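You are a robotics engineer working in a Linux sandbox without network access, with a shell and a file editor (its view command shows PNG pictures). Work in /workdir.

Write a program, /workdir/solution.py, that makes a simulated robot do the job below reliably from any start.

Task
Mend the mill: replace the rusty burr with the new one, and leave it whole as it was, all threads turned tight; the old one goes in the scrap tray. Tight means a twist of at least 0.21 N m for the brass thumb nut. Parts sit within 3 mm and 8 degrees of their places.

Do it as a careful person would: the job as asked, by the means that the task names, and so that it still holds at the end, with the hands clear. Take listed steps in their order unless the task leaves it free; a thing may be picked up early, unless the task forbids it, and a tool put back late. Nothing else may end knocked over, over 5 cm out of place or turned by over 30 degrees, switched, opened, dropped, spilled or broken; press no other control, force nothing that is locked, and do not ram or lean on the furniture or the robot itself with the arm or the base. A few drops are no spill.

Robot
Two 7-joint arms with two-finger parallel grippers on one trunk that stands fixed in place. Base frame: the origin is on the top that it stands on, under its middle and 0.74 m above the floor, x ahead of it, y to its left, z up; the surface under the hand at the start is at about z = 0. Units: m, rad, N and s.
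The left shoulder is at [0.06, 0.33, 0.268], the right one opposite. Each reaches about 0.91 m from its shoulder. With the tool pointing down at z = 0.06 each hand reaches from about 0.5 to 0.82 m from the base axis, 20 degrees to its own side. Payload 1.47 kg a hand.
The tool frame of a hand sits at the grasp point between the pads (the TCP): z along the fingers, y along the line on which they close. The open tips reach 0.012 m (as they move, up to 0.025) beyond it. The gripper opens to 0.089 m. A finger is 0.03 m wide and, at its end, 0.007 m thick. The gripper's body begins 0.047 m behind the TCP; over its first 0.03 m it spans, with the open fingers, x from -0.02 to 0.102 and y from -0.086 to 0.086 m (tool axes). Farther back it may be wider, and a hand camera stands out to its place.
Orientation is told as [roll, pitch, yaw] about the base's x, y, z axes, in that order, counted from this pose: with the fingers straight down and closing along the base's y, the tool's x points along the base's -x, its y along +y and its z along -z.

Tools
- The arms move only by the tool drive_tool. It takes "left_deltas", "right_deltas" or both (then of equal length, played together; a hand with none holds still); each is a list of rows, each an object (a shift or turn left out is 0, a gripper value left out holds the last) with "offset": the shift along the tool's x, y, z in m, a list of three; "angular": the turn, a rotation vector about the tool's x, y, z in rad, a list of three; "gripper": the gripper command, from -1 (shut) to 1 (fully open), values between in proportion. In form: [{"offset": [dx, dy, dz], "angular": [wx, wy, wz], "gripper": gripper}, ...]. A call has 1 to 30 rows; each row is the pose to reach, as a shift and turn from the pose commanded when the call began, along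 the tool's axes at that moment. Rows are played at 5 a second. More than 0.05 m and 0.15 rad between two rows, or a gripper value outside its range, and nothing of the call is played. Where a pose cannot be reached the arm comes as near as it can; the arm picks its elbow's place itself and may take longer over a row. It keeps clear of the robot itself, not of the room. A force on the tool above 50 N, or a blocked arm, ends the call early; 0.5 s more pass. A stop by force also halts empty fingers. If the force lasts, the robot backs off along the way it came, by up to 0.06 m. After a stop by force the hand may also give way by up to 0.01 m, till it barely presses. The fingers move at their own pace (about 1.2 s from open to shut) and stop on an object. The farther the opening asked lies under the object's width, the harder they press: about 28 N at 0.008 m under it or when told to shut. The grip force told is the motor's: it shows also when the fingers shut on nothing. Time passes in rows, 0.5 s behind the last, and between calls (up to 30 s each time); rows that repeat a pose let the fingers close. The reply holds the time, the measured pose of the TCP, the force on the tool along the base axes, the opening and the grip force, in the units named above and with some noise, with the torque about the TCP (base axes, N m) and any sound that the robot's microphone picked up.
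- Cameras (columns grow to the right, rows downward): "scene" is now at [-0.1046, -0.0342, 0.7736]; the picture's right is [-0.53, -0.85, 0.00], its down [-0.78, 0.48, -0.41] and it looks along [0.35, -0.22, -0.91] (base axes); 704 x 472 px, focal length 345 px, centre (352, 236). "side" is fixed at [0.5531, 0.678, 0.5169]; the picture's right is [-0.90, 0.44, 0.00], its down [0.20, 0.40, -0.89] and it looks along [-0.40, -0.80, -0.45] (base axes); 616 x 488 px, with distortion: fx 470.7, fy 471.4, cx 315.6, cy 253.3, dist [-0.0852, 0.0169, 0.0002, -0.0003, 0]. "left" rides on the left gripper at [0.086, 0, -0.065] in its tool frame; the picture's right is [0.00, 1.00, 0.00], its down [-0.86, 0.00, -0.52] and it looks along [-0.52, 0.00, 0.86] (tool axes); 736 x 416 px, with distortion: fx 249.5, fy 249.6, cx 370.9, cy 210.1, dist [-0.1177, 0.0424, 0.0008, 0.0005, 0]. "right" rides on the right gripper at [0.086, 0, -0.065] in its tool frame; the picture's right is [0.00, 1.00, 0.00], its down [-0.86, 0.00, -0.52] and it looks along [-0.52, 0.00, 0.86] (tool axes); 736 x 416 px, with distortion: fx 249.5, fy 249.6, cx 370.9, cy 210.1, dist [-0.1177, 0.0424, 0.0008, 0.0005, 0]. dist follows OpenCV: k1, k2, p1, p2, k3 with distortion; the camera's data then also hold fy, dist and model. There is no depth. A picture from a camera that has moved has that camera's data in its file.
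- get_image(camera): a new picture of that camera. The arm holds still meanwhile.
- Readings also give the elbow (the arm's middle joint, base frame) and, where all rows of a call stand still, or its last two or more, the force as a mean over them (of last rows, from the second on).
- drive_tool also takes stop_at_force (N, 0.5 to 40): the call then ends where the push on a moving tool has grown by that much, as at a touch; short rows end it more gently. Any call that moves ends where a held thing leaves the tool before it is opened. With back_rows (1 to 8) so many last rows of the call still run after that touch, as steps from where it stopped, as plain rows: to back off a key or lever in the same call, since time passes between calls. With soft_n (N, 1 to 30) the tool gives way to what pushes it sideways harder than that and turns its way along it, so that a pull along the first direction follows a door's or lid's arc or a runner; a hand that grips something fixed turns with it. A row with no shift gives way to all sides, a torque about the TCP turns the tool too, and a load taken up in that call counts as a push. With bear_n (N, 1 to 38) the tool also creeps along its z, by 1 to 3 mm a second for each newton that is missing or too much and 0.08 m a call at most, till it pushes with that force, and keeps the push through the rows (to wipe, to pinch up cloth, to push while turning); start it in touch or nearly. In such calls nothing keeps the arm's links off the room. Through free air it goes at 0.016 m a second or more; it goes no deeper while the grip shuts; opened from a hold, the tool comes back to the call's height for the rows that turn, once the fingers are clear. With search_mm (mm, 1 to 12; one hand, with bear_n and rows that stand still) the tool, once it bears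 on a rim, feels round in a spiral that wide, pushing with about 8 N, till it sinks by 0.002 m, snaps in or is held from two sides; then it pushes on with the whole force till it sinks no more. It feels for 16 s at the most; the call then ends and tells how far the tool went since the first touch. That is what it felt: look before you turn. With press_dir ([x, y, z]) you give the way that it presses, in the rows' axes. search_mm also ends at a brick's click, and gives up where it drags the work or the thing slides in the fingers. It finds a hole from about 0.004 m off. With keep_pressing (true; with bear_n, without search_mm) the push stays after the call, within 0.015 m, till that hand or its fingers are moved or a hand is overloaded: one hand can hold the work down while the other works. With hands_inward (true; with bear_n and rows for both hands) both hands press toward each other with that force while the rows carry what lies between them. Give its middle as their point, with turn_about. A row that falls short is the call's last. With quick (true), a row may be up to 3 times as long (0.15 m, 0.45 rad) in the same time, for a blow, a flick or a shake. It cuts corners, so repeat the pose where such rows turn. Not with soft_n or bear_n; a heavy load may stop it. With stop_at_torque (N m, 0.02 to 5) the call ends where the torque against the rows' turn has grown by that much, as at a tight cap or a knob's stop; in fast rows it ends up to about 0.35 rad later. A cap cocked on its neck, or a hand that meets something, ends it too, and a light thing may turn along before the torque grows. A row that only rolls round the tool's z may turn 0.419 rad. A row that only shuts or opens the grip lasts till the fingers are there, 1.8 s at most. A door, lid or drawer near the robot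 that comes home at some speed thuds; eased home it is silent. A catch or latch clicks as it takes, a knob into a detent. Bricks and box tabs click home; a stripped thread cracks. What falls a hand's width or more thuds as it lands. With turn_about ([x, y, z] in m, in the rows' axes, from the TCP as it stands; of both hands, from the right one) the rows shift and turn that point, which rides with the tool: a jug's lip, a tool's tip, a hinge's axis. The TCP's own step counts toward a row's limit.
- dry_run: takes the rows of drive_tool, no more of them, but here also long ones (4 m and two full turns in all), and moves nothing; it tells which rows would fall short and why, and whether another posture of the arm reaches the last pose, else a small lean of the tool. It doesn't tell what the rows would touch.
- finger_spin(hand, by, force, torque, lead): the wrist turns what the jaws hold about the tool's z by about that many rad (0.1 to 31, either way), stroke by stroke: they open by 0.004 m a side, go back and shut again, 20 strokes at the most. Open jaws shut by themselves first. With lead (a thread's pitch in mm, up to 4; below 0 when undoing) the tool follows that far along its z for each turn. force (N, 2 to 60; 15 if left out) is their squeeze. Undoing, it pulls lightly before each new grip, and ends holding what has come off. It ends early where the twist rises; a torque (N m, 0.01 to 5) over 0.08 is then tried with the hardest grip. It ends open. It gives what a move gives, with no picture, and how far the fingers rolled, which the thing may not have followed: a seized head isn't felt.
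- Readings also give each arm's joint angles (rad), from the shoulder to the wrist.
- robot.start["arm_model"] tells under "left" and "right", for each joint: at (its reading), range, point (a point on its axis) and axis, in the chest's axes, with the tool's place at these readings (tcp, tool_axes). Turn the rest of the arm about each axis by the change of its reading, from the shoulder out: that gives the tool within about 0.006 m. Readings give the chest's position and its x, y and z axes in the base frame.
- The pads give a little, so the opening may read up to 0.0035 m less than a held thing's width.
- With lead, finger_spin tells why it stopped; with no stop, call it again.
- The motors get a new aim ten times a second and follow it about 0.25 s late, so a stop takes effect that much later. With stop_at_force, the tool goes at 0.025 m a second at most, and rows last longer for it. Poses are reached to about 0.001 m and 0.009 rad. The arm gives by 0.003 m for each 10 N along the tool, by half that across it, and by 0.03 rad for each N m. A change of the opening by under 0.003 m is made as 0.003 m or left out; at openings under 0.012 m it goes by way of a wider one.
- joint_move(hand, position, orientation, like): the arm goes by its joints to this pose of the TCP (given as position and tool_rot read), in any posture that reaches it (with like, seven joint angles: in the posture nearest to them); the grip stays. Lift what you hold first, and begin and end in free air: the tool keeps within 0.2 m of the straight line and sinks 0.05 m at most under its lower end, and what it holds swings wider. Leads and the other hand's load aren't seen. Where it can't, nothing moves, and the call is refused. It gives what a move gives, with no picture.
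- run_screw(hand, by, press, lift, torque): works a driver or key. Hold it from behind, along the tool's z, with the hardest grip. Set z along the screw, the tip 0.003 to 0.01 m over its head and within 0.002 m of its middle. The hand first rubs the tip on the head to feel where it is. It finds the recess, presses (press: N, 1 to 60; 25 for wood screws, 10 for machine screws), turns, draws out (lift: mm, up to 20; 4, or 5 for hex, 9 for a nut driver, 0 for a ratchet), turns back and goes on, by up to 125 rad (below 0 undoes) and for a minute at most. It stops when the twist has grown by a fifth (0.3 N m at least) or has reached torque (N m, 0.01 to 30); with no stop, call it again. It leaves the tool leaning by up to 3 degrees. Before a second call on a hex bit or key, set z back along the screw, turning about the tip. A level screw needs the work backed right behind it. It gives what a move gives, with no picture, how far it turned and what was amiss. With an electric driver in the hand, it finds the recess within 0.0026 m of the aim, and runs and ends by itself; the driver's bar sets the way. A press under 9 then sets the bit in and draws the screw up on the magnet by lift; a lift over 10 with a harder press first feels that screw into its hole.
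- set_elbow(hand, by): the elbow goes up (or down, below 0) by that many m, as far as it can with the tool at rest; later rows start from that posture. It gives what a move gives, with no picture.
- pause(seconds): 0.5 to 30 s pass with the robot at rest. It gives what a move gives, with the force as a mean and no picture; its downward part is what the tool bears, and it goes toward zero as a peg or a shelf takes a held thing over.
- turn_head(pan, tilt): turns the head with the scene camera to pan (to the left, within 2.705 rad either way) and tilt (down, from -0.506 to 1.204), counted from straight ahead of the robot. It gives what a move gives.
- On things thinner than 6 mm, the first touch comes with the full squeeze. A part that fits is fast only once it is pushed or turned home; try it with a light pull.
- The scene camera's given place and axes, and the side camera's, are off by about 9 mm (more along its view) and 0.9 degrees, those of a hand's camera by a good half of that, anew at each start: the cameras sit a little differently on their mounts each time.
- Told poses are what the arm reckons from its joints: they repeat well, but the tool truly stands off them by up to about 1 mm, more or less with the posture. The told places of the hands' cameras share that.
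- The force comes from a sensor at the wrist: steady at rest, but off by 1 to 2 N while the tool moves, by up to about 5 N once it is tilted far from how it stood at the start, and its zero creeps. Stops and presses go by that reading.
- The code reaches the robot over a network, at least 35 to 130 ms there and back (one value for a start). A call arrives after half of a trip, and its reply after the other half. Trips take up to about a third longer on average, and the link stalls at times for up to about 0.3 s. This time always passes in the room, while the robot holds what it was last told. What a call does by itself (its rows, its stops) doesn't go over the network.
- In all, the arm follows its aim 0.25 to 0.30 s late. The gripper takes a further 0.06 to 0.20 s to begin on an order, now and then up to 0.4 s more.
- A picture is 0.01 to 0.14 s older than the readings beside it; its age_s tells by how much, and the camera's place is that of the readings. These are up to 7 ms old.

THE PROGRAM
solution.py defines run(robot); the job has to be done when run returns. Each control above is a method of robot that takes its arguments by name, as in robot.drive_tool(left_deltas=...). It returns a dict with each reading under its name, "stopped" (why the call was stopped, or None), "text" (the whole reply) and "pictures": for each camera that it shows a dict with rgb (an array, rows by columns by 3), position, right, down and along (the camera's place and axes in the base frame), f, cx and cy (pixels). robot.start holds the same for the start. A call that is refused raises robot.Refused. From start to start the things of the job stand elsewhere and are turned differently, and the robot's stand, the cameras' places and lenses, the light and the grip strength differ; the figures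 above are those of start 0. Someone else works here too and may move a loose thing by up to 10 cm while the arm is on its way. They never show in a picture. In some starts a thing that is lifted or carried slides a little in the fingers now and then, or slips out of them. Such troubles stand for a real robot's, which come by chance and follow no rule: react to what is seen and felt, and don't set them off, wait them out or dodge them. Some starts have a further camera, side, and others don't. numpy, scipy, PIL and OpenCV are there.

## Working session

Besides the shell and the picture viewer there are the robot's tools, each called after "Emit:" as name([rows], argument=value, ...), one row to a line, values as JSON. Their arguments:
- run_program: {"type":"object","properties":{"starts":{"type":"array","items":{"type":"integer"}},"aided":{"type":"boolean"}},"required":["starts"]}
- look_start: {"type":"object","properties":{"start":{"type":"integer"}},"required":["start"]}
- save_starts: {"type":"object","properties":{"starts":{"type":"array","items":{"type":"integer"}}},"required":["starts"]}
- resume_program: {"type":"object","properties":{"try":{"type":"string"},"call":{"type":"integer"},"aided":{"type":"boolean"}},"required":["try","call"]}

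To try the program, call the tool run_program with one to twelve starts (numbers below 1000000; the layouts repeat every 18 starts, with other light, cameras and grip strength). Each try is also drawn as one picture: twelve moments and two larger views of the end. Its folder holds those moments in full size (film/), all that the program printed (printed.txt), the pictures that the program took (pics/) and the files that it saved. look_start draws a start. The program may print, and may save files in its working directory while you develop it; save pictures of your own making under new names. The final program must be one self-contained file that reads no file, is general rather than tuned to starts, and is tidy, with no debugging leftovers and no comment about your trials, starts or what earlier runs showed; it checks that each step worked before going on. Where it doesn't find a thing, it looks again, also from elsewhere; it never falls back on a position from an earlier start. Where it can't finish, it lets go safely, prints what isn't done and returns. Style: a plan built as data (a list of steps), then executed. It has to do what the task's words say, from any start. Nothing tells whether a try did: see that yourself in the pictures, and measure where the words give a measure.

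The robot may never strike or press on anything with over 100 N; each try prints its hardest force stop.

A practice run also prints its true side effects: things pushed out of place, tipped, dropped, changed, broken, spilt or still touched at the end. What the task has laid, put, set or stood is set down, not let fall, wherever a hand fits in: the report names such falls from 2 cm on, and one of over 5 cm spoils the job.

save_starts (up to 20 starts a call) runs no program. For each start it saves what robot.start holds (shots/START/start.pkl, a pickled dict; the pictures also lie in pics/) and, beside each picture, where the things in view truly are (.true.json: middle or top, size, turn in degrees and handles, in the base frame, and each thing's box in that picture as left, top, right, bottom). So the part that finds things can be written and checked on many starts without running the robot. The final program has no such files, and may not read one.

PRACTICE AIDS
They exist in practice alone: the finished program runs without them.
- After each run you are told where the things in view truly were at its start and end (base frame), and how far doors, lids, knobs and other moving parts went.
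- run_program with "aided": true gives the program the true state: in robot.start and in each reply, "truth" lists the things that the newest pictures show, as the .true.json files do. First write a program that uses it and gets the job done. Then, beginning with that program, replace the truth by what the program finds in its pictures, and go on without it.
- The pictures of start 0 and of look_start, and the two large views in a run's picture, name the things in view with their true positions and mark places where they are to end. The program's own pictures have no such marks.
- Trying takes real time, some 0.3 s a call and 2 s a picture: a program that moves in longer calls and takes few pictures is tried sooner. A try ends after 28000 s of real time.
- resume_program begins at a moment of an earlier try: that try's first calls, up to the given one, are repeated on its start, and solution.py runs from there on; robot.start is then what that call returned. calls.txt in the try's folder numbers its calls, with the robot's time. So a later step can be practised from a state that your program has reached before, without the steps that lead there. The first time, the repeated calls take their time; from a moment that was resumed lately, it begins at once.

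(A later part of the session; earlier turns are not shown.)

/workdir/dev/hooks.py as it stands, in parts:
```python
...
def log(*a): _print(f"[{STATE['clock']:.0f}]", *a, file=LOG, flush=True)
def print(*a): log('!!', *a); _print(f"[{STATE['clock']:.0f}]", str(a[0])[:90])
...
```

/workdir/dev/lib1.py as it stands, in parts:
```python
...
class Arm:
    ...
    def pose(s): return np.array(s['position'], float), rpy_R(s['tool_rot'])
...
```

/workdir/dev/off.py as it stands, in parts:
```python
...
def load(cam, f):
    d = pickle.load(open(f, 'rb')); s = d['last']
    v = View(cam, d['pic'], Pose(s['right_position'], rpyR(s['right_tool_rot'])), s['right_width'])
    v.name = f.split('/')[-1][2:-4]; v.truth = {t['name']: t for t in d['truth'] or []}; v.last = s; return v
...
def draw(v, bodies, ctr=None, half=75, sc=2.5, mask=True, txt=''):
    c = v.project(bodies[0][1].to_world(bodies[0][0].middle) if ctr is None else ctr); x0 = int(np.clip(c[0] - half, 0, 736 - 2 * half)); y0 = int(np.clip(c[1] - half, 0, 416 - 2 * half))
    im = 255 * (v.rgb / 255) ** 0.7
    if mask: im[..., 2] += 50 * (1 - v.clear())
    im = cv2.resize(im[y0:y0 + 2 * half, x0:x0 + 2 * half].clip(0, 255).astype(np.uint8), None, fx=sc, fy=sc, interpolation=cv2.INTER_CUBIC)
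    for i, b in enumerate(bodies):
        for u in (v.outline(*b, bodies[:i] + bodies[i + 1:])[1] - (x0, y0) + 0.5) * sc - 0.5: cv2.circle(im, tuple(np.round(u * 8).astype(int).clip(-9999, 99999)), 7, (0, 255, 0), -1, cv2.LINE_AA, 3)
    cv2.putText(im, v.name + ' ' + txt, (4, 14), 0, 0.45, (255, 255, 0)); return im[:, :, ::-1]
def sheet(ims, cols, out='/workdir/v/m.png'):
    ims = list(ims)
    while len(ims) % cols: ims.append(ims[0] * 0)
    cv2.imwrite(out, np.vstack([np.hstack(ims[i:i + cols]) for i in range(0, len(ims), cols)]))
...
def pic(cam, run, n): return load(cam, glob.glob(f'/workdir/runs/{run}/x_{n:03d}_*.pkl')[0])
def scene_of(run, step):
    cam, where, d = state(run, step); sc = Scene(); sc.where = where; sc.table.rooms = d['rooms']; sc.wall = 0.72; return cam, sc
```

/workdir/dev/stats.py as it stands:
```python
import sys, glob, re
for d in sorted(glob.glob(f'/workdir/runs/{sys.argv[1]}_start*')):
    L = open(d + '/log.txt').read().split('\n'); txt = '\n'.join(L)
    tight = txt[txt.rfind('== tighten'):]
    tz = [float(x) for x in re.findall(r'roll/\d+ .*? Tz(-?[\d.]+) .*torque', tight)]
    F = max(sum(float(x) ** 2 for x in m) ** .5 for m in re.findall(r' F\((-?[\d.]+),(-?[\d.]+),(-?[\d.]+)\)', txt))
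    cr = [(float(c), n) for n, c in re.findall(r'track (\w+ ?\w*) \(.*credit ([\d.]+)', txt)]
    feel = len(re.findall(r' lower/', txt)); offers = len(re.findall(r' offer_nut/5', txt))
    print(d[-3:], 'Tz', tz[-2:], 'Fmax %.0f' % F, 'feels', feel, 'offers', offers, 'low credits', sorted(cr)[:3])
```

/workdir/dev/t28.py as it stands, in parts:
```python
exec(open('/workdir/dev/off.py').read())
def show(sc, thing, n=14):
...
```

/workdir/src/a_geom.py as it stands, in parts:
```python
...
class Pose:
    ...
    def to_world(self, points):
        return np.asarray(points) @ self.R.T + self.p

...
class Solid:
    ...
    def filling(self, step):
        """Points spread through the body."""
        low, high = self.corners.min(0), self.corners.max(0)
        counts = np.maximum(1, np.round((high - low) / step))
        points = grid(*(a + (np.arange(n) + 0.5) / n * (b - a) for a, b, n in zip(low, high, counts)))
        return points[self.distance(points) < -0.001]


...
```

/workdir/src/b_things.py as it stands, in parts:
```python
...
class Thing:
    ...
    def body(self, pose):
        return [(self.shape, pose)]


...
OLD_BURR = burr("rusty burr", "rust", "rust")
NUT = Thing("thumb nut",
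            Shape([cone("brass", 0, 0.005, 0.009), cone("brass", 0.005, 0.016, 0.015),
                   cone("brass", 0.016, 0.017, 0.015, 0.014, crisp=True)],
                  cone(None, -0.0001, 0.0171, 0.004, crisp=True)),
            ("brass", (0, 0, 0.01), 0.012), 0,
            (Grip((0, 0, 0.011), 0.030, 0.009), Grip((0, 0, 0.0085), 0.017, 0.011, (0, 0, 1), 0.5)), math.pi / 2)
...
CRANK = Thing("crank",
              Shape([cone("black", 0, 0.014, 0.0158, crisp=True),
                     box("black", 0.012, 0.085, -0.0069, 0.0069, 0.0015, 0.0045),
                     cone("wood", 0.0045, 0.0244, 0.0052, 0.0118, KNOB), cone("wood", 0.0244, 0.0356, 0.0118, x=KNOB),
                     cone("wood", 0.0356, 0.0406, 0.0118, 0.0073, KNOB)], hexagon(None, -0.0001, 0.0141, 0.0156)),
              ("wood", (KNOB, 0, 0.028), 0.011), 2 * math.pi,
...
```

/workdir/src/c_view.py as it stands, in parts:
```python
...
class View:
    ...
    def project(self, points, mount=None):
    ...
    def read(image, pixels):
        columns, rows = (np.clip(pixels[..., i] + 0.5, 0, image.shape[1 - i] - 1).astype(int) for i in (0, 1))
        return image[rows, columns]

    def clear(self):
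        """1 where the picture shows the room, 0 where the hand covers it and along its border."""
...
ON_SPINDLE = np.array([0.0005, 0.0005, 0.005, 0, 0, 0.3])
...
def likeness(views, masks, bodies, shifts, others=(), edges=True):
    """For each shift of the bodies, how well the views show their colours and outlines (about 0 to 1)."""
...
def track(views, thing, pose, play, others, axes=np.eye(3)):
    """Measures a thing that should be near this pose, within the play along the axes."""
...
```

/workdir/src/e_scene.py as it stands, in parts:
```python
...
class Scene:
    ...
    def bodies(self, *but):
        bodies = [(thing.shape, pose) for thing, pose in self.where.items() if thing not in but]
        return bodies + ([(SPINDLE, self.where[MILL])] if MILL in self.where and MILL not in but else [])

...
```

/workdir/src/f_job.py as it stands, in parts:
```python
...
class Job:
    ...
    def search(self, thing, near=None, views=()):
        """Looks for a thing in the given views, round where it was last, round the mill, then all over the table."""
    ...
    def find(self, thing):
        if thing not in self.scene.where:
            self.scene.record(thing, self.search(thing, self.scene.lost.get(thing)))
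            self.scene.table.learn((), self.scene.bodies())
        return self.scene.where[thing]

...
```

Emit:
run_program(starts=[243,244,245,246,247,248,249,250,251,252,253,254], aided=true)

```text
start 243: the program ran to its end; ended at 524 s after 256 calls; force stops 0; side effects: none; picture: runs/030_start243/film.png
truly, at the start (base frame, m): coffee mill middle [0.219, -0.236, 0.083], turned -60.0 degrees; new burr middle [0.184, -0.436, 0.029], turned 61.0 degrees; mill crank middle [0.238, -0.27, 0.161], turned -60.0 degrees; brass thumb nut middle [0.219, -0.236, 0.162], turned -60.0 degrees; rusty burr middle [0.219, -0.236, 0.123], turned -60.0 degrees; scrap top [0.33, -0.442, 0.004], turned 84.0 degrees; scrap tray middle [0.33, -0.442, 0.013], turned 84.0 degrees; leaflet middle [0.487, 0.098, 0.133], turned -78.0 degrees
truly, at the end (base frame, m): coffee mill middle [0.222, -0.236, 0.083], turned -62.0 degrees; new burr middle [0.222, -0.237, 0.123], turned -179.0 degrees; mill crank middle [0.243, -0.269, 0.161], turned -58.0 degrees; brass thumb nut middle [0.222, -0.236, 0.162], turned -132.0 degrees; rusty burr middle [0.333, -0.442, 0.033], turned -107.0 degrees; scrap top [0.33, -0.442, 0.004], turned 84.0 degrees; scrap tray middle [0.33, -0.442, 0.013], turned 84.0 degrees
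[524] The mill is mended.
t=524 pics=38 cpu=38 mem=294

start 244: the program ran to its end; ended at 624 s after 308 calls; force stops 0; side effects: none; picture: runs/030_start244/film.png
truly, at the start (base frame, m): coffee mill middle [0.22, -0.151, 0.083], turned -85.0 degrees; new burr middle [0.297, -0.397, 0.029], turned -163.0 degrees; mill crank middle [0.224, -0.19, 0.161], turned -85.0 degrees; brass thumb nut middle [0.22, -0.151, 0.162], turned -85.0 degrees; rusty burr middle [0.22, -0.151, 0.123], turned -85.0 degrees; scrap top [0.396, -0.268, 0.004], turned 124.0 degrees; scrap tray middle [0.396, -0.268, 0.013], turned 124.0 degrees
truly, at the end (base frame, m): coffee mill middle [0.22, -0.151, 0.083], turned -85.0 degrees; new burr middle [0.22, -0.151, 0.123], turned -84.0 degrees; mill crank middle [0.223, -0.189, 0.161], turned -86.0 degrees; brass thumb nut middle [0.22, -0.151, 0.162], turned -157.0 degrees; rusty burr middle [0.397, -0.269, 0.033], turned -125.0 degrees; scrap top [0.396, -0.268, 0.004], turned 124.0 degrees; scrap tray middle [0.396, -0.268, 0.013], turned 124.0 degrees
[215] setback: the part slipped in the fingers
[407] setback: the part slipped in the fingers
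[441] setback: the part slipped in the fingers
[624] The mill is mended.
t=624 pics=53 cpu=71 mem=302

start 245: the program ran to its end; ended at 482 s after 234 calls; force stops 0; side effects: none; picture: runs/030_start245/film.png
truly, at the start (base frame, m): coffee mill middle [0.217, 0.079, 0.083], turned -68.0 degrees; new burr middle [0.141, -0.188, 0.029], turned -163.0 degrees; mill crank middle [0.232, 0.043, 0.161], turned -68.0 degrees; brass thumb nut middle [0.217, 0.079, 0.162], turned -68.0 degrees; rusty burr middle [0.217, 0.079, 0.123], turned -68.0 degrees; scrap top [0.352, -0.096, 0.004], turned 99.0 degrees; scrap tray middle [0.352, -0.096, 0.013], turned 99.0 degrees; leaflet middle [0.565, 0.382, 0.133], turned -104.0 degrees
truly, at the end (base frame, m): coffee mill middle [0.217, 0.08, 0.083], turned -69.0 degrees; new burr middle [0.216, 0.08, 0.123], turned -128.0 degrees; mill crank middle [0.23, 0.044, 0.161], turned -70.0 degrees; brass thumb nut middle [0.217, 0.08, 0.162], turned -124.0 degrees; rusty burr middle [0.353, -0.096, 0.033], turned -96.0 degrees; scrap top [0.352, -0.096, 0.004], turned 99.0 degrees; scrap tray middle [0.352, -0.096, 0.013], turned 99.0 degrees
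[482] The mill is mended.
t=482 pics=34 cpu=37 mem=301

start 246: the program ran to its end; ended at 714 s after 347 calls; force stops 0; side effects: none; picture: runs/030_start246/film.png
truly, at the start (base frame, m): coffee mill middle [0.251, 0.067, 0.083], turned -48.0 degrees; new burr middle [0.387, 0.093, 0.029], turned -99.0 degrees; mill crank middle [0.277, 0.038, 0.161], turned -48.0 degrees; brass thumb nut middle [0.251, 0.067, 0.162], turned -48.0 degrees; rusty burr middle [0.251, 0.067, 0.123], turned -48.0 degrees; scrap top [0.34, -0.14, 0.004], turned -90.0 degrees; scrap tray middle [0.34, -0.14, 0.013], turned -90.0 degrees
truly, at the end (base frame, m): coffee mill middle [0.251, 0.067, 0.083], turned -48.0 degrees; new burr middle [0.251, 0.067, 0.123], turned -49.0 degrees; mill crank middle [0.275, 0.037, 0.161], turned -50.0 degrees; brass thumb nut middle [0.251, 0.067, 0.162], turned 148.0 degrees; rusty burr middle [0.341, -0.141, 0.033], turned -72.0 degrees; scrap top [0.34, -0.14, 0.004], turned -90.0 degrees; leaflet middle [0.493, 0.463, 0.133], turned -97.0 degrees; scrap tray middle [0.34, -0.14, 0.013], turned -90.0 degrees
[187] setback: the part slipped in the fingers
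[240] setback: the part slipped in the fingers
[326] setback: the part slipped in the fingers
[714] The mill is mended.
t=714 pics=58 cpu=82 mem=295

start 247: the program ran to its end; ended at 532 s after 254 calls; force stops 0; side effects: none; picture: runs/030_start247/film.png
truly, at the start (base frame, m): coffee mill middle [0.214, -0.029, 0.083], turned -98.0 degrees; new burr middle [0.171, -0.249, 0.029], turned -81.0 degrees; mill crank middle [0.208, -0.068, 0.161], turned -98.0 degrees; brass thumb nut middle [0.214, -0.029, 0.162], turned -98.0 degrees; rusty burr middle [0.214, -0.029, 0.123], turned -98.0 degrees; scrap top [0.24, -0.49, 0.004], turned -90.0 degrees; leaflet middle [0.479, 0.213, 0.133], turned -90.0 degrees; scrap tray middle [0.24, -0.49, 0.013], turned -90.0 degrees
truly, at the end (base frame, m): coffee mill middle [0.213, -0.028, 0.083], turned -97.0 degrees; new burr middle [0.213, -0.028, 0.123], turned -34.0 degrees; mill crank middle [0.212, -0.066, 0.161], turned -92.0 degrees; brass thumb nut middle [0.213, -0.028, 0.162], turned -150.0 degrees; rusty burr middle [0.239, -0.492, 0.033], turned 160.0 degrees; scrap top [0.24, -0.49, 0.004], turned -90.0 degrees
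[532] The mill is mended.
t=532 pics=38 cpu=39 mem=302

start 248: the program ran to its end; ended at 566 s after 283 calls; force stops 0; side effects: none; picture: runs/030_start248/film.png
truly, at the start (base frame, m): coffee mill middle [0.213, -0.078, 0.083], turned -72.0 degrees; new burr middle [0.086, -0.193, 0.029], turned 90.0 degrees; mill crank middle [0.225, -0.115, 0.161], turned -72.0 degrees; brass thumb nut middle [0.213, -0.078, 0.162], turned -72.0 degrees; rusty burr middle [0.213, -0.078, 0.123], turned -72.0 degrees; scrap top [0.262, -0.276, 0.004], turned 92.0 degrees; leaflet middle [0.487, 0.189, 0.133], turned -102.0 degrees; scrap tray middle [0.262, -0.276, 0.013], turned 92.0 degrees
truly, at the end (base frame, m): coffee mill middle [0.213, -0.078, 0.083], turned -72.0 degrees; new burr middle [0.214, -0.078, 0.123], turned 49.0 degrees; mill crank middle [0.225, -0.114, 0.161], turned -73.0 degrees; brass thumb nut middle [0.213, -0.078, 0.162], turned 85.0 degrees; rusty burr middle [0.264, -0.277, 0.033], turned -121.0 degrees; scrap top [0.262, -0.276, 0.004], turned 92.0 degrees; scrap tray middle [0.262, -0.276, 0.013], turned 92.0 degrees
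[188] setback: the part slipped in the fingers
[566] The mill is mended.
t=566 pics=47 cpu=49 mem=301

start 249: the program ran to its end; ended at 499 s after 236 calls; force stops 0; side effects: none; picture: runs/030_start249/film.png
truly, at the start (base frame, m): coffee mill middle [0.229, 0.06, 0.083], turned -105.0 degrees; new burr middle [0.394, 0.186, 0.029], turned -110.0 degrees; mill crank middle [0.219, 0.023, 0.161], turned -105.0 degrees; brass thumb nut middle [0.229, 0.06, 0.162], turned -105.0 degrees; rusty burr middle [0.229, 0.06, 0.123], turned -105.0 degrees; scrap top [0.29, -0.19, 0.004], turned -90.0 degrees; leaflet middle [0.46, 0.543, 0.133], turned -107.0 degrees; scrap tray middle [0.29, -0.19, 0.013], turned -90.0 degrees
truly, at the end (base frame, m): coffee mill middle [0.229, 0.06, 0.083], turned -105.0 degrees; new burr middle [0.229, 0.061, 0.123], turned -103.0 degrees; mill crank middle [0.22, 0.023, 0.161], turned -105.0 degrees; brass thumb nut middle [0.229, 0.06, 0.162], turned -161.0 degrees; rusty burr middle [0.291, -0.191, 0.033], turned -125.0 degrees; scrap top [0.29, -0.19, 0.004], turned -90.0 degrees; leaflet middle [0.46, 0.543, 0.133], turned -107.0 degrees
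[499] The mill is mended.
t=499 pics=34 cpu=38 mem=305

start 250: the program ran to its end; ended at 480 s after 228 calls; force stops 0; side effects: none; picture: runs/030_start250/film.png
truly, at the start (base frame, m): coffee mill middle [0.375, -0.208, 0.083], turned -93.0 degrees; new burr middle [0.329, -0.336, 0.029], turned -113.0 degrees; mill crank middle [0.373, -0.246, 0.161], turned -93.0 degrees; brass thumb nut middle [0.375, -0.208, 0.162], turned -93.0 degrees; rusty burr middle [0.375, -0.208, 0.123], turned -93.0 degrees; scrap top [0.29, -0.44, 0.004], turned -90.0 degrees; scrap tray middle [0.29, -0.44, 0.013], turned -90.0 degrees; leaflet middle [0.477, 0.242, 0.133], turned -95.0 degrees
truly, at the end (base frame, m): coffee mill middle [0.375, -0.208, 0.083], turned -93.0 degrees; new burr middle [0.375, -0.208, 0.123], turned 28.0 degrees; mill crank middle [0.372, -0.246, 0.161], turned -94.0 degrees; brass thumb nut middle [0.375, -0.208, 0.162], turned -90.0 degrees; rusty burr middle [0.287, -0.438, 0.033], turned -138.0 degrees; scrap top [0.29, -0.44, 0.004], turned -90.0 degrees; scrap tray middle [0.29, -0.44, 0.013], turned -90.0 degrees
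[480] The mill is mended.
t=480 pics=34 cpu=42 mem=305

start 251: the program ran to its end; ended at 478 s after 232 calls; force stops 0; side effects: none; picture: runs/030_start251/film.png
truly, at the start (base frame, m): coffee mill middle [0.22, 0.079, 0.083], turned -45.0 degrees; new burr middle [0.413, 0.054, 0.029], turned -11.0 degrees; mill crank middle [0.248, 0.052, 0.161], turned -45.0 degrees; brass thumb nut middle [0.22, 0.079, 0.162], turned -45.0 degrees; rusty burr middle [0.22, 0.079, 0.123], turned -45.0 degrees; scrap top [0.34, -0.14, 0.004], turned -90.0 degrees; scrap tray middle [0.34, -0.14, 0.013], turned -90.0 degrees; leaflet middle [0.507, 0.467, 0.133], turned -107.0 degrees
truly, at the end (base frame, m): coffee mill middle [0.22, 0.079, 0.083], turned -44.0 degrees; new burr middle [0.22, 0.079, 0.123], turned 16.0 degrees; mill crank middle [0.249, 0.053, 0.161], turned -43.0 degrees; brass thumb nut middle [0.22, 0.079, 0.162], turned -101.0 degrees; rusty burr middle [0.342, -0.141, 0.033], turned -79.0 degrees; scrap top [0.34, -0.14, 0.004], turned -90.0 degrees; leaflet middle [0.507, 0.467, 0.133], turned -107.0 degrees; scrap tray middle [0.34, -0.14, 0.013], turned -90.0 degrees
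[478] The mill is mended.
t=478 pics=34 cpu=37 mem=296

start 252: the program ran to its end; ended at 479 s after 229 calls; force stops 0; side effects: none; picture: runs/030_start252/film.png
truly, at the start (base frame, m): coffee mill middle [0.198, -0.071, 0.083], turned -47.0 degrees; new burr middle [0.274, -0.232, 0.029], turned -103.0 degrees; mill crank middle [0.225, -0.099, 0.161], turned -47.0 degrees; brass thumb nut middle [0.198, -0.071, 0.162], turned -47.0 degrees; rusty burr middle [0.198, -0.071, 0.123], turned -47.0 degrees; scrap top [0.24, -0.49, 0.004], turned -90.0 degrees; scrap tray middle [0.24, -0.49, 0.013], turned -90.0 degrees; leaflet middle [0.533, 0.096, 0.133], turned -97.0 degrees
truly, at the end (base frame, m): coffee mill middle [0.198, -0.071, 0.083], turned -47.0 degrees; new burr middle [0.198, -0.07, 0.123], turned -45.0 degrees; mill crank middle [0.225, -0.098, 0.161], turned -47.0 degrees; brass thumb nut middle [0.198, -0.071, 0.162], turned -101.0 degrees; rusty burr middle [0.242, -0.49, 0.033], turned -154.0 degrees; scrap top [0.24, -0.49, 0.004], turned -90.0 degrees
[479] The mill is mended.
t=479 pics=34 cpu=37 mem=304

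start 253: the program ran to its end; ended at 462 s after 226 calls; force stops 0; side effects: none; picture: runs/030_start253/film.png
truly, at the start (base frame, m): coffee mill middle [0.293, 0.072, 0.083], turned -88.0 degrees; new burr middle [0.421, -0.06, 0.029], turned 48.0 degrees; mill crank middle [0.294, 0.033, 0.161], turned -88.0 degrees; brass thumb nut middle [0.293, 0.072, 0.162], turned -88.0 degrees; rusty burr middle [0.293, 0.072, 0.123], turned -88.0 degrees; scrap top [0.34, -0.24, 0.004], turned -90.0 degrees; leaflet middle [0.525, 0.313, 0.133], turned -92.0 degrees; scrap tray middle [0.34, -0.24, 0.013], turned -90.0 degrees
truly, at the end (base frame, m): coffee mill middle [0.293, 0.072, 0.083], turned -88.0 degrees; new burr middle [0.293, 0.071, 0.123], turned 94.0 degrees; mill crank middle [0.294, 0.033, 0.161], turned -88.0 degrees; brass thumb nut middle [0.293, 0.072, 0.162], turned -96.0 degrees; rusty burr middle [0.341, -0.239, 0.033], turned -117.0 degrees; scrap top [0.34, -0.24, 0.004], turned -90.0 degrees; leaflet middle [0.525, 0.313, 0.133], turned -92.0 degrees
[462] The mill is mended.
t=462 pics=34 cpu=37 mem=298

start 254: the program ran to its end; ended at 487 s after 233 calls; force stops 0; side effects: none; picture: runs/030_start254/film.png
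truly, at the start (base frame, m): coffee mill middle [0.383, -0.267, 0.083], turned -77.0 degrees; new burr middle [0.249, -0.294, 0.029], turned 53.0 degrees; mill crank middle [0.392, -0.305, 0.161], turned -77.0 degrees; brass thumb nut middle [0.383, -0.267, 0.162], turned -77.0 degrees; rusty burr middle [0.383, -0.267, 0.123], turned -77.0 degrees; scrap top [0.34, -0.49, 0.004], turned -90.0 degrees; leaflet middle [0.587, 0.058, 0.133], turned -103.0 degrees; scrap tray middle [0.34, -0.49, 0.013], turned -90.0 degrees
truly, at the end (base frame, m): coffee mill middle [0.383, -0.267, 0.083], turned -77.0 degrees; new burr middle [0.382, -0.267, 0.123], turned -14.0 degrees; mill crank middle [0.394, -0.304, 0.161], turned -73.0 degrees; brass thumb nut middle [0.383, -0.267, 0.162], turned -133.0 degrees; rusty burr middle [0.34, -0.491, 0.033], turned -103.0 degrees; scrap top [0.34, -0.49, 0.004], turned -90.0 degrees; scrap tray middle [0.34, -0.49, 0.013], turned -90.0 degrees
[487] The mill is mended.
t=487 pics=34 cpu=38 mem=299
```

```bash
cd /workdir; python3 dev/stats.py 030 | cut -c1-70; for s in 247 243; do echo "## $s"; awk '/== seat_crank/{f=1} f' runs/030_start$s/log.txt | grep -E '==|track (crank|mill)|seat_crank/|offer_nut|lower|is_caught' | cut -c1-150 | tail -32; done
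```

```text
243 Tz [0.01, -0.14] Fmax 8 feels 1 offers 1 low credits [(0.29, 'rust
244 Tz [-0.19, -0.24] Fmax 7 feels 2 offers 1 low credits [(0.23, 'rus
245 Tz [0.09, -0.03] Fmax 7 feels 1 offers 1 low credits [(0.4, 'rusty
246 Tz [-0.06, -0.21] Fmax 7 feels 2 offers 1 low credits [(0.26, 'rus
247 Tz [-0.21, -0.11] Fmax 8 feels 1 offers 1 low credits [(0.27, 'rus
248 Tz [-0.22, -0.27] Fmax 7 feels 0 offers 1 low credits [(0.29, 'rus
249 Tz [-0.06, -0.1] Fmax 7 feels 2 offers 1 low credits [(0.21, 'rust
250 Tz [-0.1, -0.18] Fmax 7 feels 1 offers 1 low credits [(0.32, 'rust
251 Tz [0.07, -0.2] Fmax 8 feels 0 offers 1 low credits [(0.35, 'rusty
252 Tz [-0.01, -0.15] Fmax 7 feels 0 offers 1 low credits [(0.28, 'rus
253 Tz [-0.1, -0.24] Fmax 7 feels 0 offers 1 low credits [(0.22, 'rust
254 Tz [-0.13, -0.23] Fmax 7 feels 0 offers 1 low credits [(0.13, 'rus
## 247
[325] == seat_crank
[334]     track crank (422,-477,0) y78 t0 err(-1.5,-0.8,0.1,0.3,0.0) credit 0.74 0.2s
[339]     track crank (422,-476,0) y78 t0 err(-1.2,0.0,0.1,0.2,0.0) credit 0.68 0.2s
[352]     track crank (213,-30,178) y-91 t2 err(-0.3,-1.1,-1.7,0.4,2.0) credit 0.40 0.2s
[352]     track crank (213,-31,177) y-91 t0 err(-0.4,-1.0,-0.8,0.2,0.3) credit 0.40 0.1s
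[352]     track mill (214,-30,0) y-98 t0 err(-0.1,-0.9,0.0,-0.1,0.0) credit 0.67 0.1s
[361]   #173 lower/3 p(214.2,-28.7,167.3) tw0.46 ln(-0.00,0.00) F(0.3,-0.2,-0.1) Tz-0.01 w33.1 q3=0.5 S 3: it sank and bears again, or is held from tw
[366]   #175 seat_crank/14 p(214.4,-28.9,167.4) tw0.36 ln(0.00,0.00) F(0.7,-0.5,0.2) Tz0.0 w33.1 q3=0.6 
[369]     track mill (214,-30,0) y-98 t0 err(-0.4,-1.0,0.0,-0.2,0.0) credit 0.68 0.2s
[369]     track crank (214,-30,140) y-94 t5 err(-0.7,-0.3,0.1,-0.4,-0.2) credit 0.66 0.1s
[369] == start_nut
[392]     track mill (213,-30,0) y-98 t0 err(-0.6,-0.5,0.0,-0.1,0.0) credit 0.59 0.2s
[397]   #193 offer_nut/5 p(213.4,-29.9,187.9) tw2.71 ln(-0.00,-0.00) F(1.9,-2.8,2.1) Tz0.01 w30.1 q3=0.2 
[402]   #194 offer_nut/20 p(214.0,-30.0,187.2) tw0.01 ln(-0.00,0.00) F(1.8,-2.9,2.3) Tz0.03 w30.1 q3=0.6 
[406]   #195 offer_nut/20 p(214.0,-30.1,186.2) tw-2.69 ln(-0.00,-0.00) F(3.3,-3.0,1.9) Tz0.03 w30.1 q3=1.0 
[408]   #196 is_caught/5 p(213.1,-29.3,186.0) tw-2.69 ln(0.00,-0.00) F(3.6,0.2,-6.0) Tz0.01 w30.1 q3=1.0 
[412] == tighten
[418]     track mill (213,-29,0) y-97 t0 err(-0.1,-0.6,0.0,-0.1,0.0) credit 0.67 0.2s
[422]     track mill (213,-29,0) y-97 t0 err(-0.0,-0.9,0.0,-0.1,0.0) credit 0.67 0.2s
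[528] == inspect
[530]     track mill (213,-29,0) y-97 t0 err(0.2,-0.6,0.0,-0.3,0.0) credit 0.70 0.1s
[530]     track crank (213,-29,139) y-92 t1 err(-0.3,-0.3,-0.4,-0.2,0.7) credit 0.61 0.1s
[530]     track mill (213,-29,0) y-97 t0 err(0.2,-0.5,0.0,-0.4,0.0) credit 0.69 0.2s
[530] == withdraw
## 243
[311] == seat_crank
[316]     track crank (194,21,0) y-32 t0 err(-2.2,-1.2,0.1,0.3,0.0) credit 0.76 0.2s
[320]     track crank (193,21,0) y-32 t0 err(-2.6,-0.5,0.1,0.3,0.0) credit 0.65 0.2s
[330]     track crank (219,-239,174) y-53 t0 err(-0.2,-1.3,-0.6,-0.4,0.4) credit 0.36 0.2s
[330]     track crank (219,-239,174) y-53 t0 err(-0.3,-1.1,-0.7,-0.4,0.3) credit 0.36 0.1s
[330]     track mill (218,-237,0) y-60 t0 err(-0.5,-1.6,0.0,-0.0,0.0) credit 0.67 0.1s
[340]   #169 lower/3 p(218.5,-236.7,167.2) tw1.66 ln(0.01,0.00) F(-0.2,0.8,0.5) Tz0.01 w33.1 q3=-0.2 S 3: it sank and bears again, or is held from two
[344]   #171 seat_crank/13 p(218.5,-236.4,167.2) tw1.58 ln(0.01,-0.00) F(-0.6,0.6,0.1) Tz0.01 w33.1 q3=-0.1 
[347]     track mill (218,-236,0) y-60 t0 err(-0.5,-1.3,-0.0,-0.3,0.0) credit 0.62 0.2s
[347]     track crank (218,-236,141) y-57 t5 err(-1.2,-0.7,0.9,-0.2,-0.0) credit 0.64 0.1s
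[347] == start_nut
[375]     track mill (219,-237,0) y-60 t0 err(-0.3,-1.9,-0.0,-0.4,0.0) credit 0.61 0.1s
[379]   #190 offer_nut/5 p(217.9,-236.8,189.9) tw2.71 ln(-0.00,-0.00) F(-0.8,1.7,3.6) Tz0.0 w29.3 q3=-0.3 
[384]   #191 offer_nut/20 p(219.7,-235.0,189.5) tw-0.00 ln(0.00,-0.00) F(-1.8,4.9,0.3) Tz0.02 w29.3 q3=0.3 
[389]   #192 offer_nut/20 p(219.1,-237.0,188.8) tw-2.69 ln(0.00,-0.00) F(3.5,7.1,1.0) Tz0.03 w29.3 q3=0.7 
[390]   #193 is_caught/5 p(218.1,-238.1,189.5) tw-2.69 ln(-0.00,0.00) F(2.3,5.0,-5.3) Tz0.03 w29.3 q3=0.7 
[394] == tighten
[400]     track mill (221,-237,0) y-62 t0 err(-0.2,-1.2,-0.0,-0.6,0.0) credit 0.71 0.2s
[405]     track mill (220,-237,0) y-62 t0 err(-0.6,-1.1,-0.0,-0.6,0.0) credit 0.67 0.2s
[520] == inspect
[522]     track mill (221,-237,0) y-62 t0 err(-0.8,-1.4,-0.0,-0.1,0.0) credit 0.69 0.2s
[522]     track crank (221,-237,140) y-58 t0 err(-1.4,-0.4,0.4,0.0,0.2) credit 0.62 0.2s
[522]     track mill (221,-237,0) y-62 t0 err(-1.0,-1.3,-0.0,-0.3,0.0) credit 0.67 0.2s
[522] == withdraw
```

```bash
cd /workdir; cat > dev/yaws.py <<'E'
import sys, glob, pickle, re
for d in sorted(g for r in sys.argv[1:] for g in glob.glob(f'/workdir/runs/{r}_start*')):
    t = open(d + '/log.txt').read(); out = []
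    seg = t[t.find('== seat_crank'):]; step = ''
    for line in seg.split('\n'):
        if '== ' in line: step = line.split('== ')[1][:3]
        m = re.search(r'pic (\d+) (\w+)', line)
        if m and m[2] in ('confirm', 'hover'):
            tr = {x['name']: x for x in pickle.load(open(glob.glob(f'{d}/x_{int(m[1]):03d}_*.pkl')[0], 'rb'))['truth'] or []}
            if {'coffee mill', 'mill crank', 'new burr'} <= set(tr) and abs(tr['mill crank']['centre'][2] - 0.16) < 0.005:
                w = lambda a, p: (a + p / 2) % p - p / 2
                out.append(f"{step}:{w(tr['mill crank']['yaw'] - tr['coffee mill']['yaw'], 360):.0f}/{w(tr['new burr']['yaw'] - tr['coffee mill']['yaw'], 60):.0f}")
    print(d[-3:], ' '.join(out))
E
python3 dev/yaws.py 029 030
```

```text
231 sea:2/2 sta:2/2 sta:2/2 sta:2/2 tig:2/2 tig:2/2 ins:-1/1 ins:-1/1
232 sea:1/1 sta:1/1 sta:1/1 sta:1/1 tig:1/1 tig:1/1 ins:-1/1 ins:-1/1
233 sea:0/0 sta:0/0 sta:0/0 sta:0/0 tig:0/0 tig:0/0 ins:2/0 ins:2/0
234 sea:1/1 sta:1/1 sta:1/1 sta:1/1 tig:1/1 tig:1/1 ins:-1/1 ins:-1/1
235 sea:4/4 sta:4/4 sta:4/4 sta:4/4 tig:4/4 tig:4/4 ins:2/4 ins:2/4
236 sea:2/2 sta:2/2 sta:2/2 sta:2/2 tig:1/1 tig:1/1 ins:3/1 ins:3/1
237 sea:1/1 sta:1/1 sta:1/1 sta:1/1 sta:1/1 sta:1/1 tig:0/0 tig:0/0 ins:2/1 ins:2/1
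238 sea:1/1 sta:1/1 sta:1/1 sta:1/1 tig:1/1 tig:1/1 ins:-1/1 ins:-1/1
239 sea:2/2 sta:2/2 sta:2/2 sta:2/2 tig:1/1 tig:1/1 ins:-1/1 ins:-1/1
240 sea:0/0 sta:0/0 sta:0/0 sta:0/0 tig:0/0 tig:0/0 ins:-2/0 ins:-2/0
241 sea:1/1 sta:1/1 sta:1/1 sta:1/1 tig:0/0 tig:0/0 ins:-2/0 ins:-2/0
242 sea:1/1 sta:1/1 sta:1/1 sta:1/1 tig:1/1 tig:1/1 ins:3/1 ins:3/1
243 sea:3/3 sta:3/3 sta:3/3 sta:3/3 tig:3/3 tig:3/3 ins:4/3 ins:4/3
244 sea:1/1 sta:1/1 sta:1/1 sta:1/1 sta:1/1 sta:1/1 sta:1/1 sta:1/1 tig:1/1 tig:1/1 ins:-1/1 ins:-1/1
245 sea:1/1 sta:1/1 sta:1/1 sta:1/1 tig:1/1 tig:1/1 ins:-1/1 ins:-1/1
246 sea:0/0 sta:0/0 sta:0/0 sta:0/0 sta:0/0 sta:0/0 sta:0/0 sta:0/0 sta:0/0 sta:0/0 tig:0/0 tig:0/0 ins:-2/-1 ins:-2/-1
247 sea:4/4 sta:4/4 sta:4/4 sta:4/4 tig:3/3 tig:3/3 ins:5/3 ins:5/3
248 sea:1/1 sta:1/1 sta:1/1 sta:1/1 sta:1/1 sta:1/1 sta:1/1 tig:1/1 tig:1/1 ins:-1/1 ins:-1/1
249 sea:2/2 sta:2/2 sta:2/2 sta:2/2 tig:2/2 tig:2/2 ins:0/2 ins:0/2
250 sea:1/1 sta:1/1 sta:1/1 sta:1/1 tig:1/1 tig:1/1 ins:-1/1 ins:-1/1
251 sea:1/1 sta:1/1 sta:1/1 sta:1/1 tig:1/1 tig:1/1 ins:1/0 ins:1/0
252 sea:1/1 sta:1/1 sta:1/1 sta:1/1 tig:2/2 tig:2/2 ins:0/2 ins:0/2
253 sea:2/2 sta:2/2 sta:2/2 sta:2/2 tig:2/2 tig:2/2 ins:0/2 ins:0/2
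254 sea:3/3 sta:3/3 sta:3/3 sta:3/3 tig:3/3 tig:3/3 ins:4/3 ins:4/3
```

```bash
cd /workdir; cat > dev/yaws2.py <<'E'
import sys, glob, pickle, re
w = lambda a, p: (a + p / 2) % p - p / 2
rows=[]
for d in sorted(g for r in sys.argv[1:] for g in glob.glob(f'/workdir/runs/{r}_start*')):
    t = open(d + '/log.txt').read()
    if '== start_nut' not in t: continue
    st = pickle.load(open(d + '/state_seat_burr.pkl', 'rb'))['where']
    import math
    yaw = lambda R: math.degrees(math.atan2(R[1, 0], R[0, 0]))
    off = w(yaw(st['new burr'][1]) - yaw(st['mill'][1]), 60)
    seg = t[t.find('== seat_crank'):t.find('== start_nut')]
    tr = lambda n: {x['name']: x for x in pickle.load(open(glob.glob(f'{d}/x_{int(n):03d}_*.pkl')[0], 'rb'))['truth'] or []}
    h = tr(re.findall(r'pic (\d+) hover', seg)[-1]); e = tr(re.findall(r'pic (\d+) confirm', seg)[-1])
    seg = seg[seg.rfind('hover'):]
    tw = re.findall(r'#\d+ (\w+)/\d+ p\(.*?,([\d.]+)\) tw(-?[\d.]+).*? Tz(-?[\d.]+)(.*)', seg)
    k = [x[0] for x in tw].index('seat_crank')
    rel = lambda T, n, p: w(T[n]['yaw'] - T['coffee mill']['yaw'], p)
    rows.append((rel(e, 'mill crank', 360), f"{d[-3:]} est {off:5.1f} burr {rel(h, 'new burr', 60):4.0f} crank {rel(h, 'mill crank', 360):4.0f} -> {rel(e, 'mill crank', 360):3.0f}/{rel(e, 'new burr', 60):.0f}", [(a[:5], z, b) for a, z, b, c, s in tw[k-2:k + 1]], tw[k][3], tw[k][4][-30:]))
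for r in sorted(rows): print(*r[1:])
E
python3 dev/yaws2.py 029 030
```

```text
233 est  -8.5 burr   -8 crank   -8 ->   0/0 [('lower', '167.3', '1.02'), ('touch', '167.3', '1.02'), ('seat_', '167.3', '1.18')] -0.01  w33.1 q3=0.5 
240 est  -5.6 burr   -5 crank   -7 ->   0/0 [('lower', '166.9', '0.79'), ('touch', '166.9', '0.79'), ('seat_', '166.9', '0.90')] 0.01  w33.3 q3=0.2 
246 est  -1.4 burr    0 crank   -3 ->   0/0 [('lower', '168.8', '-1.97'), ('touch', '168.8', '-1.97'), ('seat_', '168.8', '-1.93')] 0.01  w33.3 q3=0.3 
232 est  -1.6 burr    0 crank   -1 ->   1/1 [('lower', '166.6', '1.12'), ('touch', '166.6', '1.12'), ('seat_', '166.6', '1.17')] 0.01  w33.3 q3=0.1 
234 est   1.2 burr    1 crank    2 ->   1/1 [('line', '204.0', '1.27'), ('touch', '167.3', '1.27'), ('seat_', '167.3', '1.27')] 0.0  w33.3 q3=0.5 
237 est  -1.3 burr    0 crank   -1 ->   1/1 [('lower', '167.0', '0.30'), ('touch', '167.0', '0.30'), ('seat_', '167.0', '0.34')] 0.01  w33.2 q3=0.3 
238 est  -0.5 burr    1 crank   -1 ->   1/1 [('line', '204.2', '1.24'), ('touch', '166.6', '1.24'), ('seat_', '166.7', '1.27')] 0.01  w33.2 q3=0.1 
241 est  -2.8 burr   -2 crank   -2 ->   1/1 [('lower', '167.4', '1.03'), ('touch', '167.3', '1.03'), ('seat_', '167.4', '1.10')] 0.0  w33.1 q3=0.2 
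242 est  -0.2 burr    1 crank    0 ->   1/1 [('lower', '167.5', '0.09'), ('touch', '167.5', '0.09'), ('seat_', '167.5', '0.12')] 0.01  w33.3 q3=0.7 
244 est  -0.4 burr    1 crank    0 ->   1/1 [('lower', '166.0', '0.82'), ('touch', '166.0', '0.82'), ('seat_', '166.0', '0.85')] 0.0  w33.2 q3=0.3 
245 est   1.1 burr   -1 crank    1 ->   1/1 [('lower', '166.8', '0.76'), ('touch', '166.8', '0.76'), ('seat_', '166.8', '0.76')] 0.01  w33.3 q3=0.6 
248 est  -1.1 burr   -1 crank   -2 ->   1/1 [('line', '203.9', '0.84'), ('touch', '166.1', '0.84'), ('seat_', '166.1', '0.88')] -0.01  w33.3 q3=0.1 
250 est  -1.2 burr    0 crank   -1 ->   1/1 [('lower', '166.3', '1.14'), ('touch', '166.2', '1.14'), ('seat_', '166.3', '1.18')] -0.01  w33.1 q3=0.1 
251 est  -1.1 burr    0 crank   -2 ->   1/1 [('line', '204.5', '1.15'), ('touch', '167.5', '1.15'), ('seat_', '167.5', '1.20')] 0.0  w33.2 q3=0.5 
252 est   0.7 burr    2 crank    0 ->   1/1 [('line', '204.9', '1.25'), ('touch', '167.0', '1.25'), ('seat_', '167.0', '1.26')] 0.0  w33.3 q3=0.3 
231 est   3.7 burr    3 crank    5 ->   2/2 [('line', '203.2', '0.19'), ('touch', '165.4', '0.19'), ('seat_', '165.4', '0.15')] 0.02  w33.1 q3=0.5 
236 est   1.2 burr    3 crank    2 ->   2/2 [('lower', '166.6', '1.62'), ('touch', '166.6', '1.62'), ('seat_', '166.6', '1.62')] -0.01  w33.1 q3=-0.8 
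239 est -10.1 burr   -8 crank   -9 ->   2/2 [('lower', '166.7', '0.04'), ('touch', '166.7', '0.04'), ('seat_', '166.7', '0.23')] -0.01  w33.2 q3=-1.0 
249 est  10.2 burr   11 crank   10 ->   2/2 [('lower', '165.7', '0.32'), ('touch', '165.7', '0.32'), ('seat_', '165.7', '0.16')] 0.0  w33.1 q3=0.5 
253 est   5.8 burr    7 crank    6 ->   2/2 [('line', '202.6', '0.67'), ('touch', '166.1', '0.67'), ('seat_', '165.8', '0.59')] -0.01  w33.3 q3=0.5 
243 est   5.7 burr    7 crank    7 ->   3/3 [('lower', '167.2', '1.66'), ('touch', '167.2', '1.66'), ('seat_', '167.2', '1.58')] 0.01  w33.1 q3=-0.1 
254 est   7.7 burr    8 crank    7 ->   3/3 [('line', '203.6', '-1.41'), ('touch', '166.2', '-1.40'), ('seat_', '166.2', '-1.52')] 0.01  w33.2 q3=-0.1 
235 est   7.3 burr    8 crank    8 ->   4/4 [('line', '203.0', '0.68'), ('touch', '166.8', '0.68'), ('seat_', '166.7', '0.57')] -0.01  w33.2 q3=0.4 
247 est   7.1 burr    7 crank    7 ->   4/4 [('lower', '167.3', '0.46'), ('touch', '167.3', '0.46'), ('seat_', '167.4', '0.36')] 0.0  w33.1 q3=0.6 
```

```bash
cd /workdir; python3 - <<'E'
import glob, re
rows=[]
for f in sorted(glob.glob('/workdir/runs/0[123][0-9]_start*/log.txt')):
    if int(f.split('/')[-2][:3])<13: continue
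    t=open(f).read(); i=t.find('== scrap')
    if i<0: continue
    m=re.findall(r'track rusty burr \((-?\d+),(-?\d+),(\d+)\).*?(err\(.*?\))? credit ([\d.]+)', t[i:])
    if len(m)>=3 and abs(int(m[0][2])-94)<4: rows.append((float(m[0][4]), float(m[1][4]), float(m[-1][4]), f.split('/')[-2], m[0][3], m[1][3]))
print(len(rows))
for k in range(3):
    print(k); [print(r) for r in sorted(rows,key=lambda r:r[k])[:4]]
rows=[]
for f in sorted(glob.glob('/workdir/runs/0[123][0-9]_start*/log.txt')):
    if int(f.split('/')[-2][:3])<13: continue
    t=open(f).read()
    for step,name in (('seat_burr','new burr'),('seat_crank','crank'),('inspect','thumb nut'),('inspect','crank'),('tighten','thumb nut')):
        i=t.find('== '+step)
        if i<0: continue
        seg=t[i:]; seg=seg[:seg.find('== ',5)]
        m=re.findall(r'track '+name+r' .*credit ([\d.]+)', seg)
        if m: rows.append((step,name,float(m[-1]),f.split('/')[-2]))
import itertools
for k,g in itertools.groupby(sorted(rows),key=lambda r:r[:2]): g=list(g); print(k,len(g),[x[2:] for x in g[:4]])
E
grep -B3 -A1 'credit 0.13' runs/030_start254/log.txt | cut -c1-120
```

```text
80
0
(0.21, 0.13, 0.45, '030_start254', 'err(-0.4,-0.1,1.0,0.8,0.0)', 'err(-0.5,-0.8,2.5,16.1,0.0)')
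(0.24, 0.22, 0.41, '030_start253', 'err(-0.6,0.4,0.2,1.0,0.0)', 'err(-0.5,0.3,0.1,19.8,0.0)')
(0.26, 0.24, 0.44, '014_start11', 'err(0.1,0.4,-1.3,4.4,0.0)', 'err(-0.1,0.5,-0.3,-4.6,0.0)')
(0.26, 0.19, 0.38, '018_start207', 'err(0.6,0.3,2.4,-4.9,0.0)', 'err(0.5,0.4,1.6,-11.5,0.0)')
1
(0.21, 0.13, 0.45, '030_start254', 'err(-0.4,-0.1,1.0,0.8,0.0)', 'err(-0.5,-0.8,2.5,16.1,0.0)')
(0.26, 0.19, 0.38, '018_start207', 'err(0.6,0.3,2.4,-4.9,0.0)', 'err(0.5,0.4,1.6,-11.5,0.0)')
(0.29, 0.19, 0.44, '026_start229', 'err(-0.3,-0.1,-1.4,-5.8,0.0)', 'err(-0.2,-0.1,-0.0,-6.8,0.0)')
(0.27, 0.2, 0.43, '029_start233', 'err(-1.2,0.1,-0.3,-2.7,0.0)', 'err(-0.9,-0.1,2.8,24.6,0.0)')
2
(0.26, 0.19, 0.38, '018_start207', 'err(0.6,0.3,2.4,-4.9,0.0)', 'err(0.5,0.4,1.6,-11.5,0.0)')
(0.29, 0.2, 0.39, '029_start236', 'err(-0.0,0.6,0.5,8.8,0.0)', 'err(-0.0,0.6,2.9,17.5,0.0)')
(0.24, 0.22, 0.41, '030_start253', 'err(-0.6,0.4,0.2,1.0,0.0)', 'err(-0.5,0.3,0.1,19.8,0.0)')
(0.3, 0.25, 0.42, '018_start211', 'err(0.5,0.3,1.7,-7.5,0.0)', 'err(0.2,0.5,0.8,-12.4,0.0)')
('inspect', 'crank') 75 [(0.32, '027_start208'), (0.37, '026_start222'), (0.39, '026_start227'), (0.4, '014_start11')]
('inspect', 'thumb nut') 75 [(0.6, '018_start207'), (0.63, '015_start24'), (0.65, '018_start204'), (0.65, '029_start239')]
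('seat_burr', 'new burr') 82 [(0.32, '026_start215'), (0.33, '019_start215'), (0.37, '018_start201'), (0.37, '026_start229')]
('seat_crank', 'crank') 82 [(0.08, '013_start15'), (0.52, '019_start215'), (0.55, '014_start11'), (0.56, '018_start207')]
('tighten', 'thumb nut') 78 [(0.65, '030_start254'), (0.66, '029_start236'), (0.67, '018_start207'), (0.68, '015_start24')]
[230]   #107 touch/17 p(382.6,-267.3,189.8) tw-0.23 ln(0.00,0.00) F(0.2,-0.7,0.0) Tz0.0 w40.8 q3=0.4 
[230]   #108 pic 16 confirm
[230]     track mill (382,-268,0) y-77 t0 err(-0.5,-0.5,0.0,0.3,0.0) credit 0.58 0.2s
[230]     track rusty burr (382,-268,97) y-61 t0 err(-0.5,-0.8,2.5,16.1,0.0) credit 0.13 0.1s
[233]   #109 touch/9 p(382.4,-267.1,149.3) tw-0.23 ln(0.00,0.00) F(0.1,-0.4,0.1) Tz0.0 w40.8 q3=0.4 
```

```bash
cd /workdir; export OMP_NUM_THREADS=1; cat > dev/t29.py <<'E'
exec(open('/workdir/dev/off.py').read())
ims=[]
for run in ('030_start254','030_start253','029_start233','030_start245'):
    cam, sc = scene_of(run, 'survey'); sc.where.pop(NUT); sc.where.pop(CRANK)
    t=open(f'/workdir/runs/{run}/log.txt').read(); import re
    ns=[int(n) for n in re.findall(r'pic (\d+) confirm', t[t.find('== scrap'):])[:2]]
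    for n in ns:
        v=pic(cam,run,n); pose,cr=track([v],OLD_BURR,sc.where[OLD_BURR],ON_SPINDLE,sc.bodies(OLD_BURR))
        col=likeness([v],[v.clear()],OLD_BURR.body(pose),np.zeros((1,3)),sc.bodies(OLD_BURR),edges=False)[0]
        px=v.project(pose.to_world(OLD_BURR.shape.filling['rust'])); L=np.log((v.read(v.rgb,px)+6)/(cam.table+6))
        print(run,n,'credit %.2f colour %.2f'%(cr,col), 'light %s red %s blue %s'%tuple(np.round(np.percentile(a,(15,50,85)),2).tolist() for a in (L[:,1],L[:,0]-L[:,1],L[:,2]-L[:,1])))
        ims.append(draw(v,OLD_BURR.body(pose),half=70,sc=2.2,mask=False))
sheet(ims,4)
E
python3 dev/t29.py
```

```text
030_start254 15 credit 0.21 colour 0.94 light [-2.1, -1.79, -1.5] red [0.3, 0.34, 0.38] blue [-0.15, -0.1, -0.05]
030_start254 16 credit 0.14 colour 0.95 light [-2.29, -2.07, -1.87] red [0.33, 0.37, 0.41] blue [-0.19, -0.14, -0.08]
030_start253 15 credit 0.24 colour 0.93 light [-1.96, -1.62, -1.34] red [0.28, 0.32, 0.35] blue [-0.1, -0.05, -0.01]
030_start253 16 credit 0.25 colour 0.93 light [-1.98, -1.78, -1.55] red [0.3, 0.32, 0.35] blue [-0.11, -0.07, -0.03]
029_start233 15 credit 0.27 colour 0.91 light [-1.79, -1.48, -1.18] red [0.28, 0.3, 0.33] blue [-0.07, -0.04, -0.01]
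029_start233 16 credit 0.23 colour 0.94 light [-1.85, -1.65, -1.44] red [0.28, 0.3, 0.34] blue [-0.09, -0.05, -0.01]
030_start245 15 credit 0.49 colour 0.92 light [-1.81, -1.46, -1.12] red [0.27, 0.31, 0.35] blue [-0.08, -0.04, 0.0]
030_start245 16 credit 0.40 colour 0.93 light [-1.93, -1.73, -1.44] red [0.29, 0.32, 0.36] blue [-0.1, -0.05, -0.02]
```

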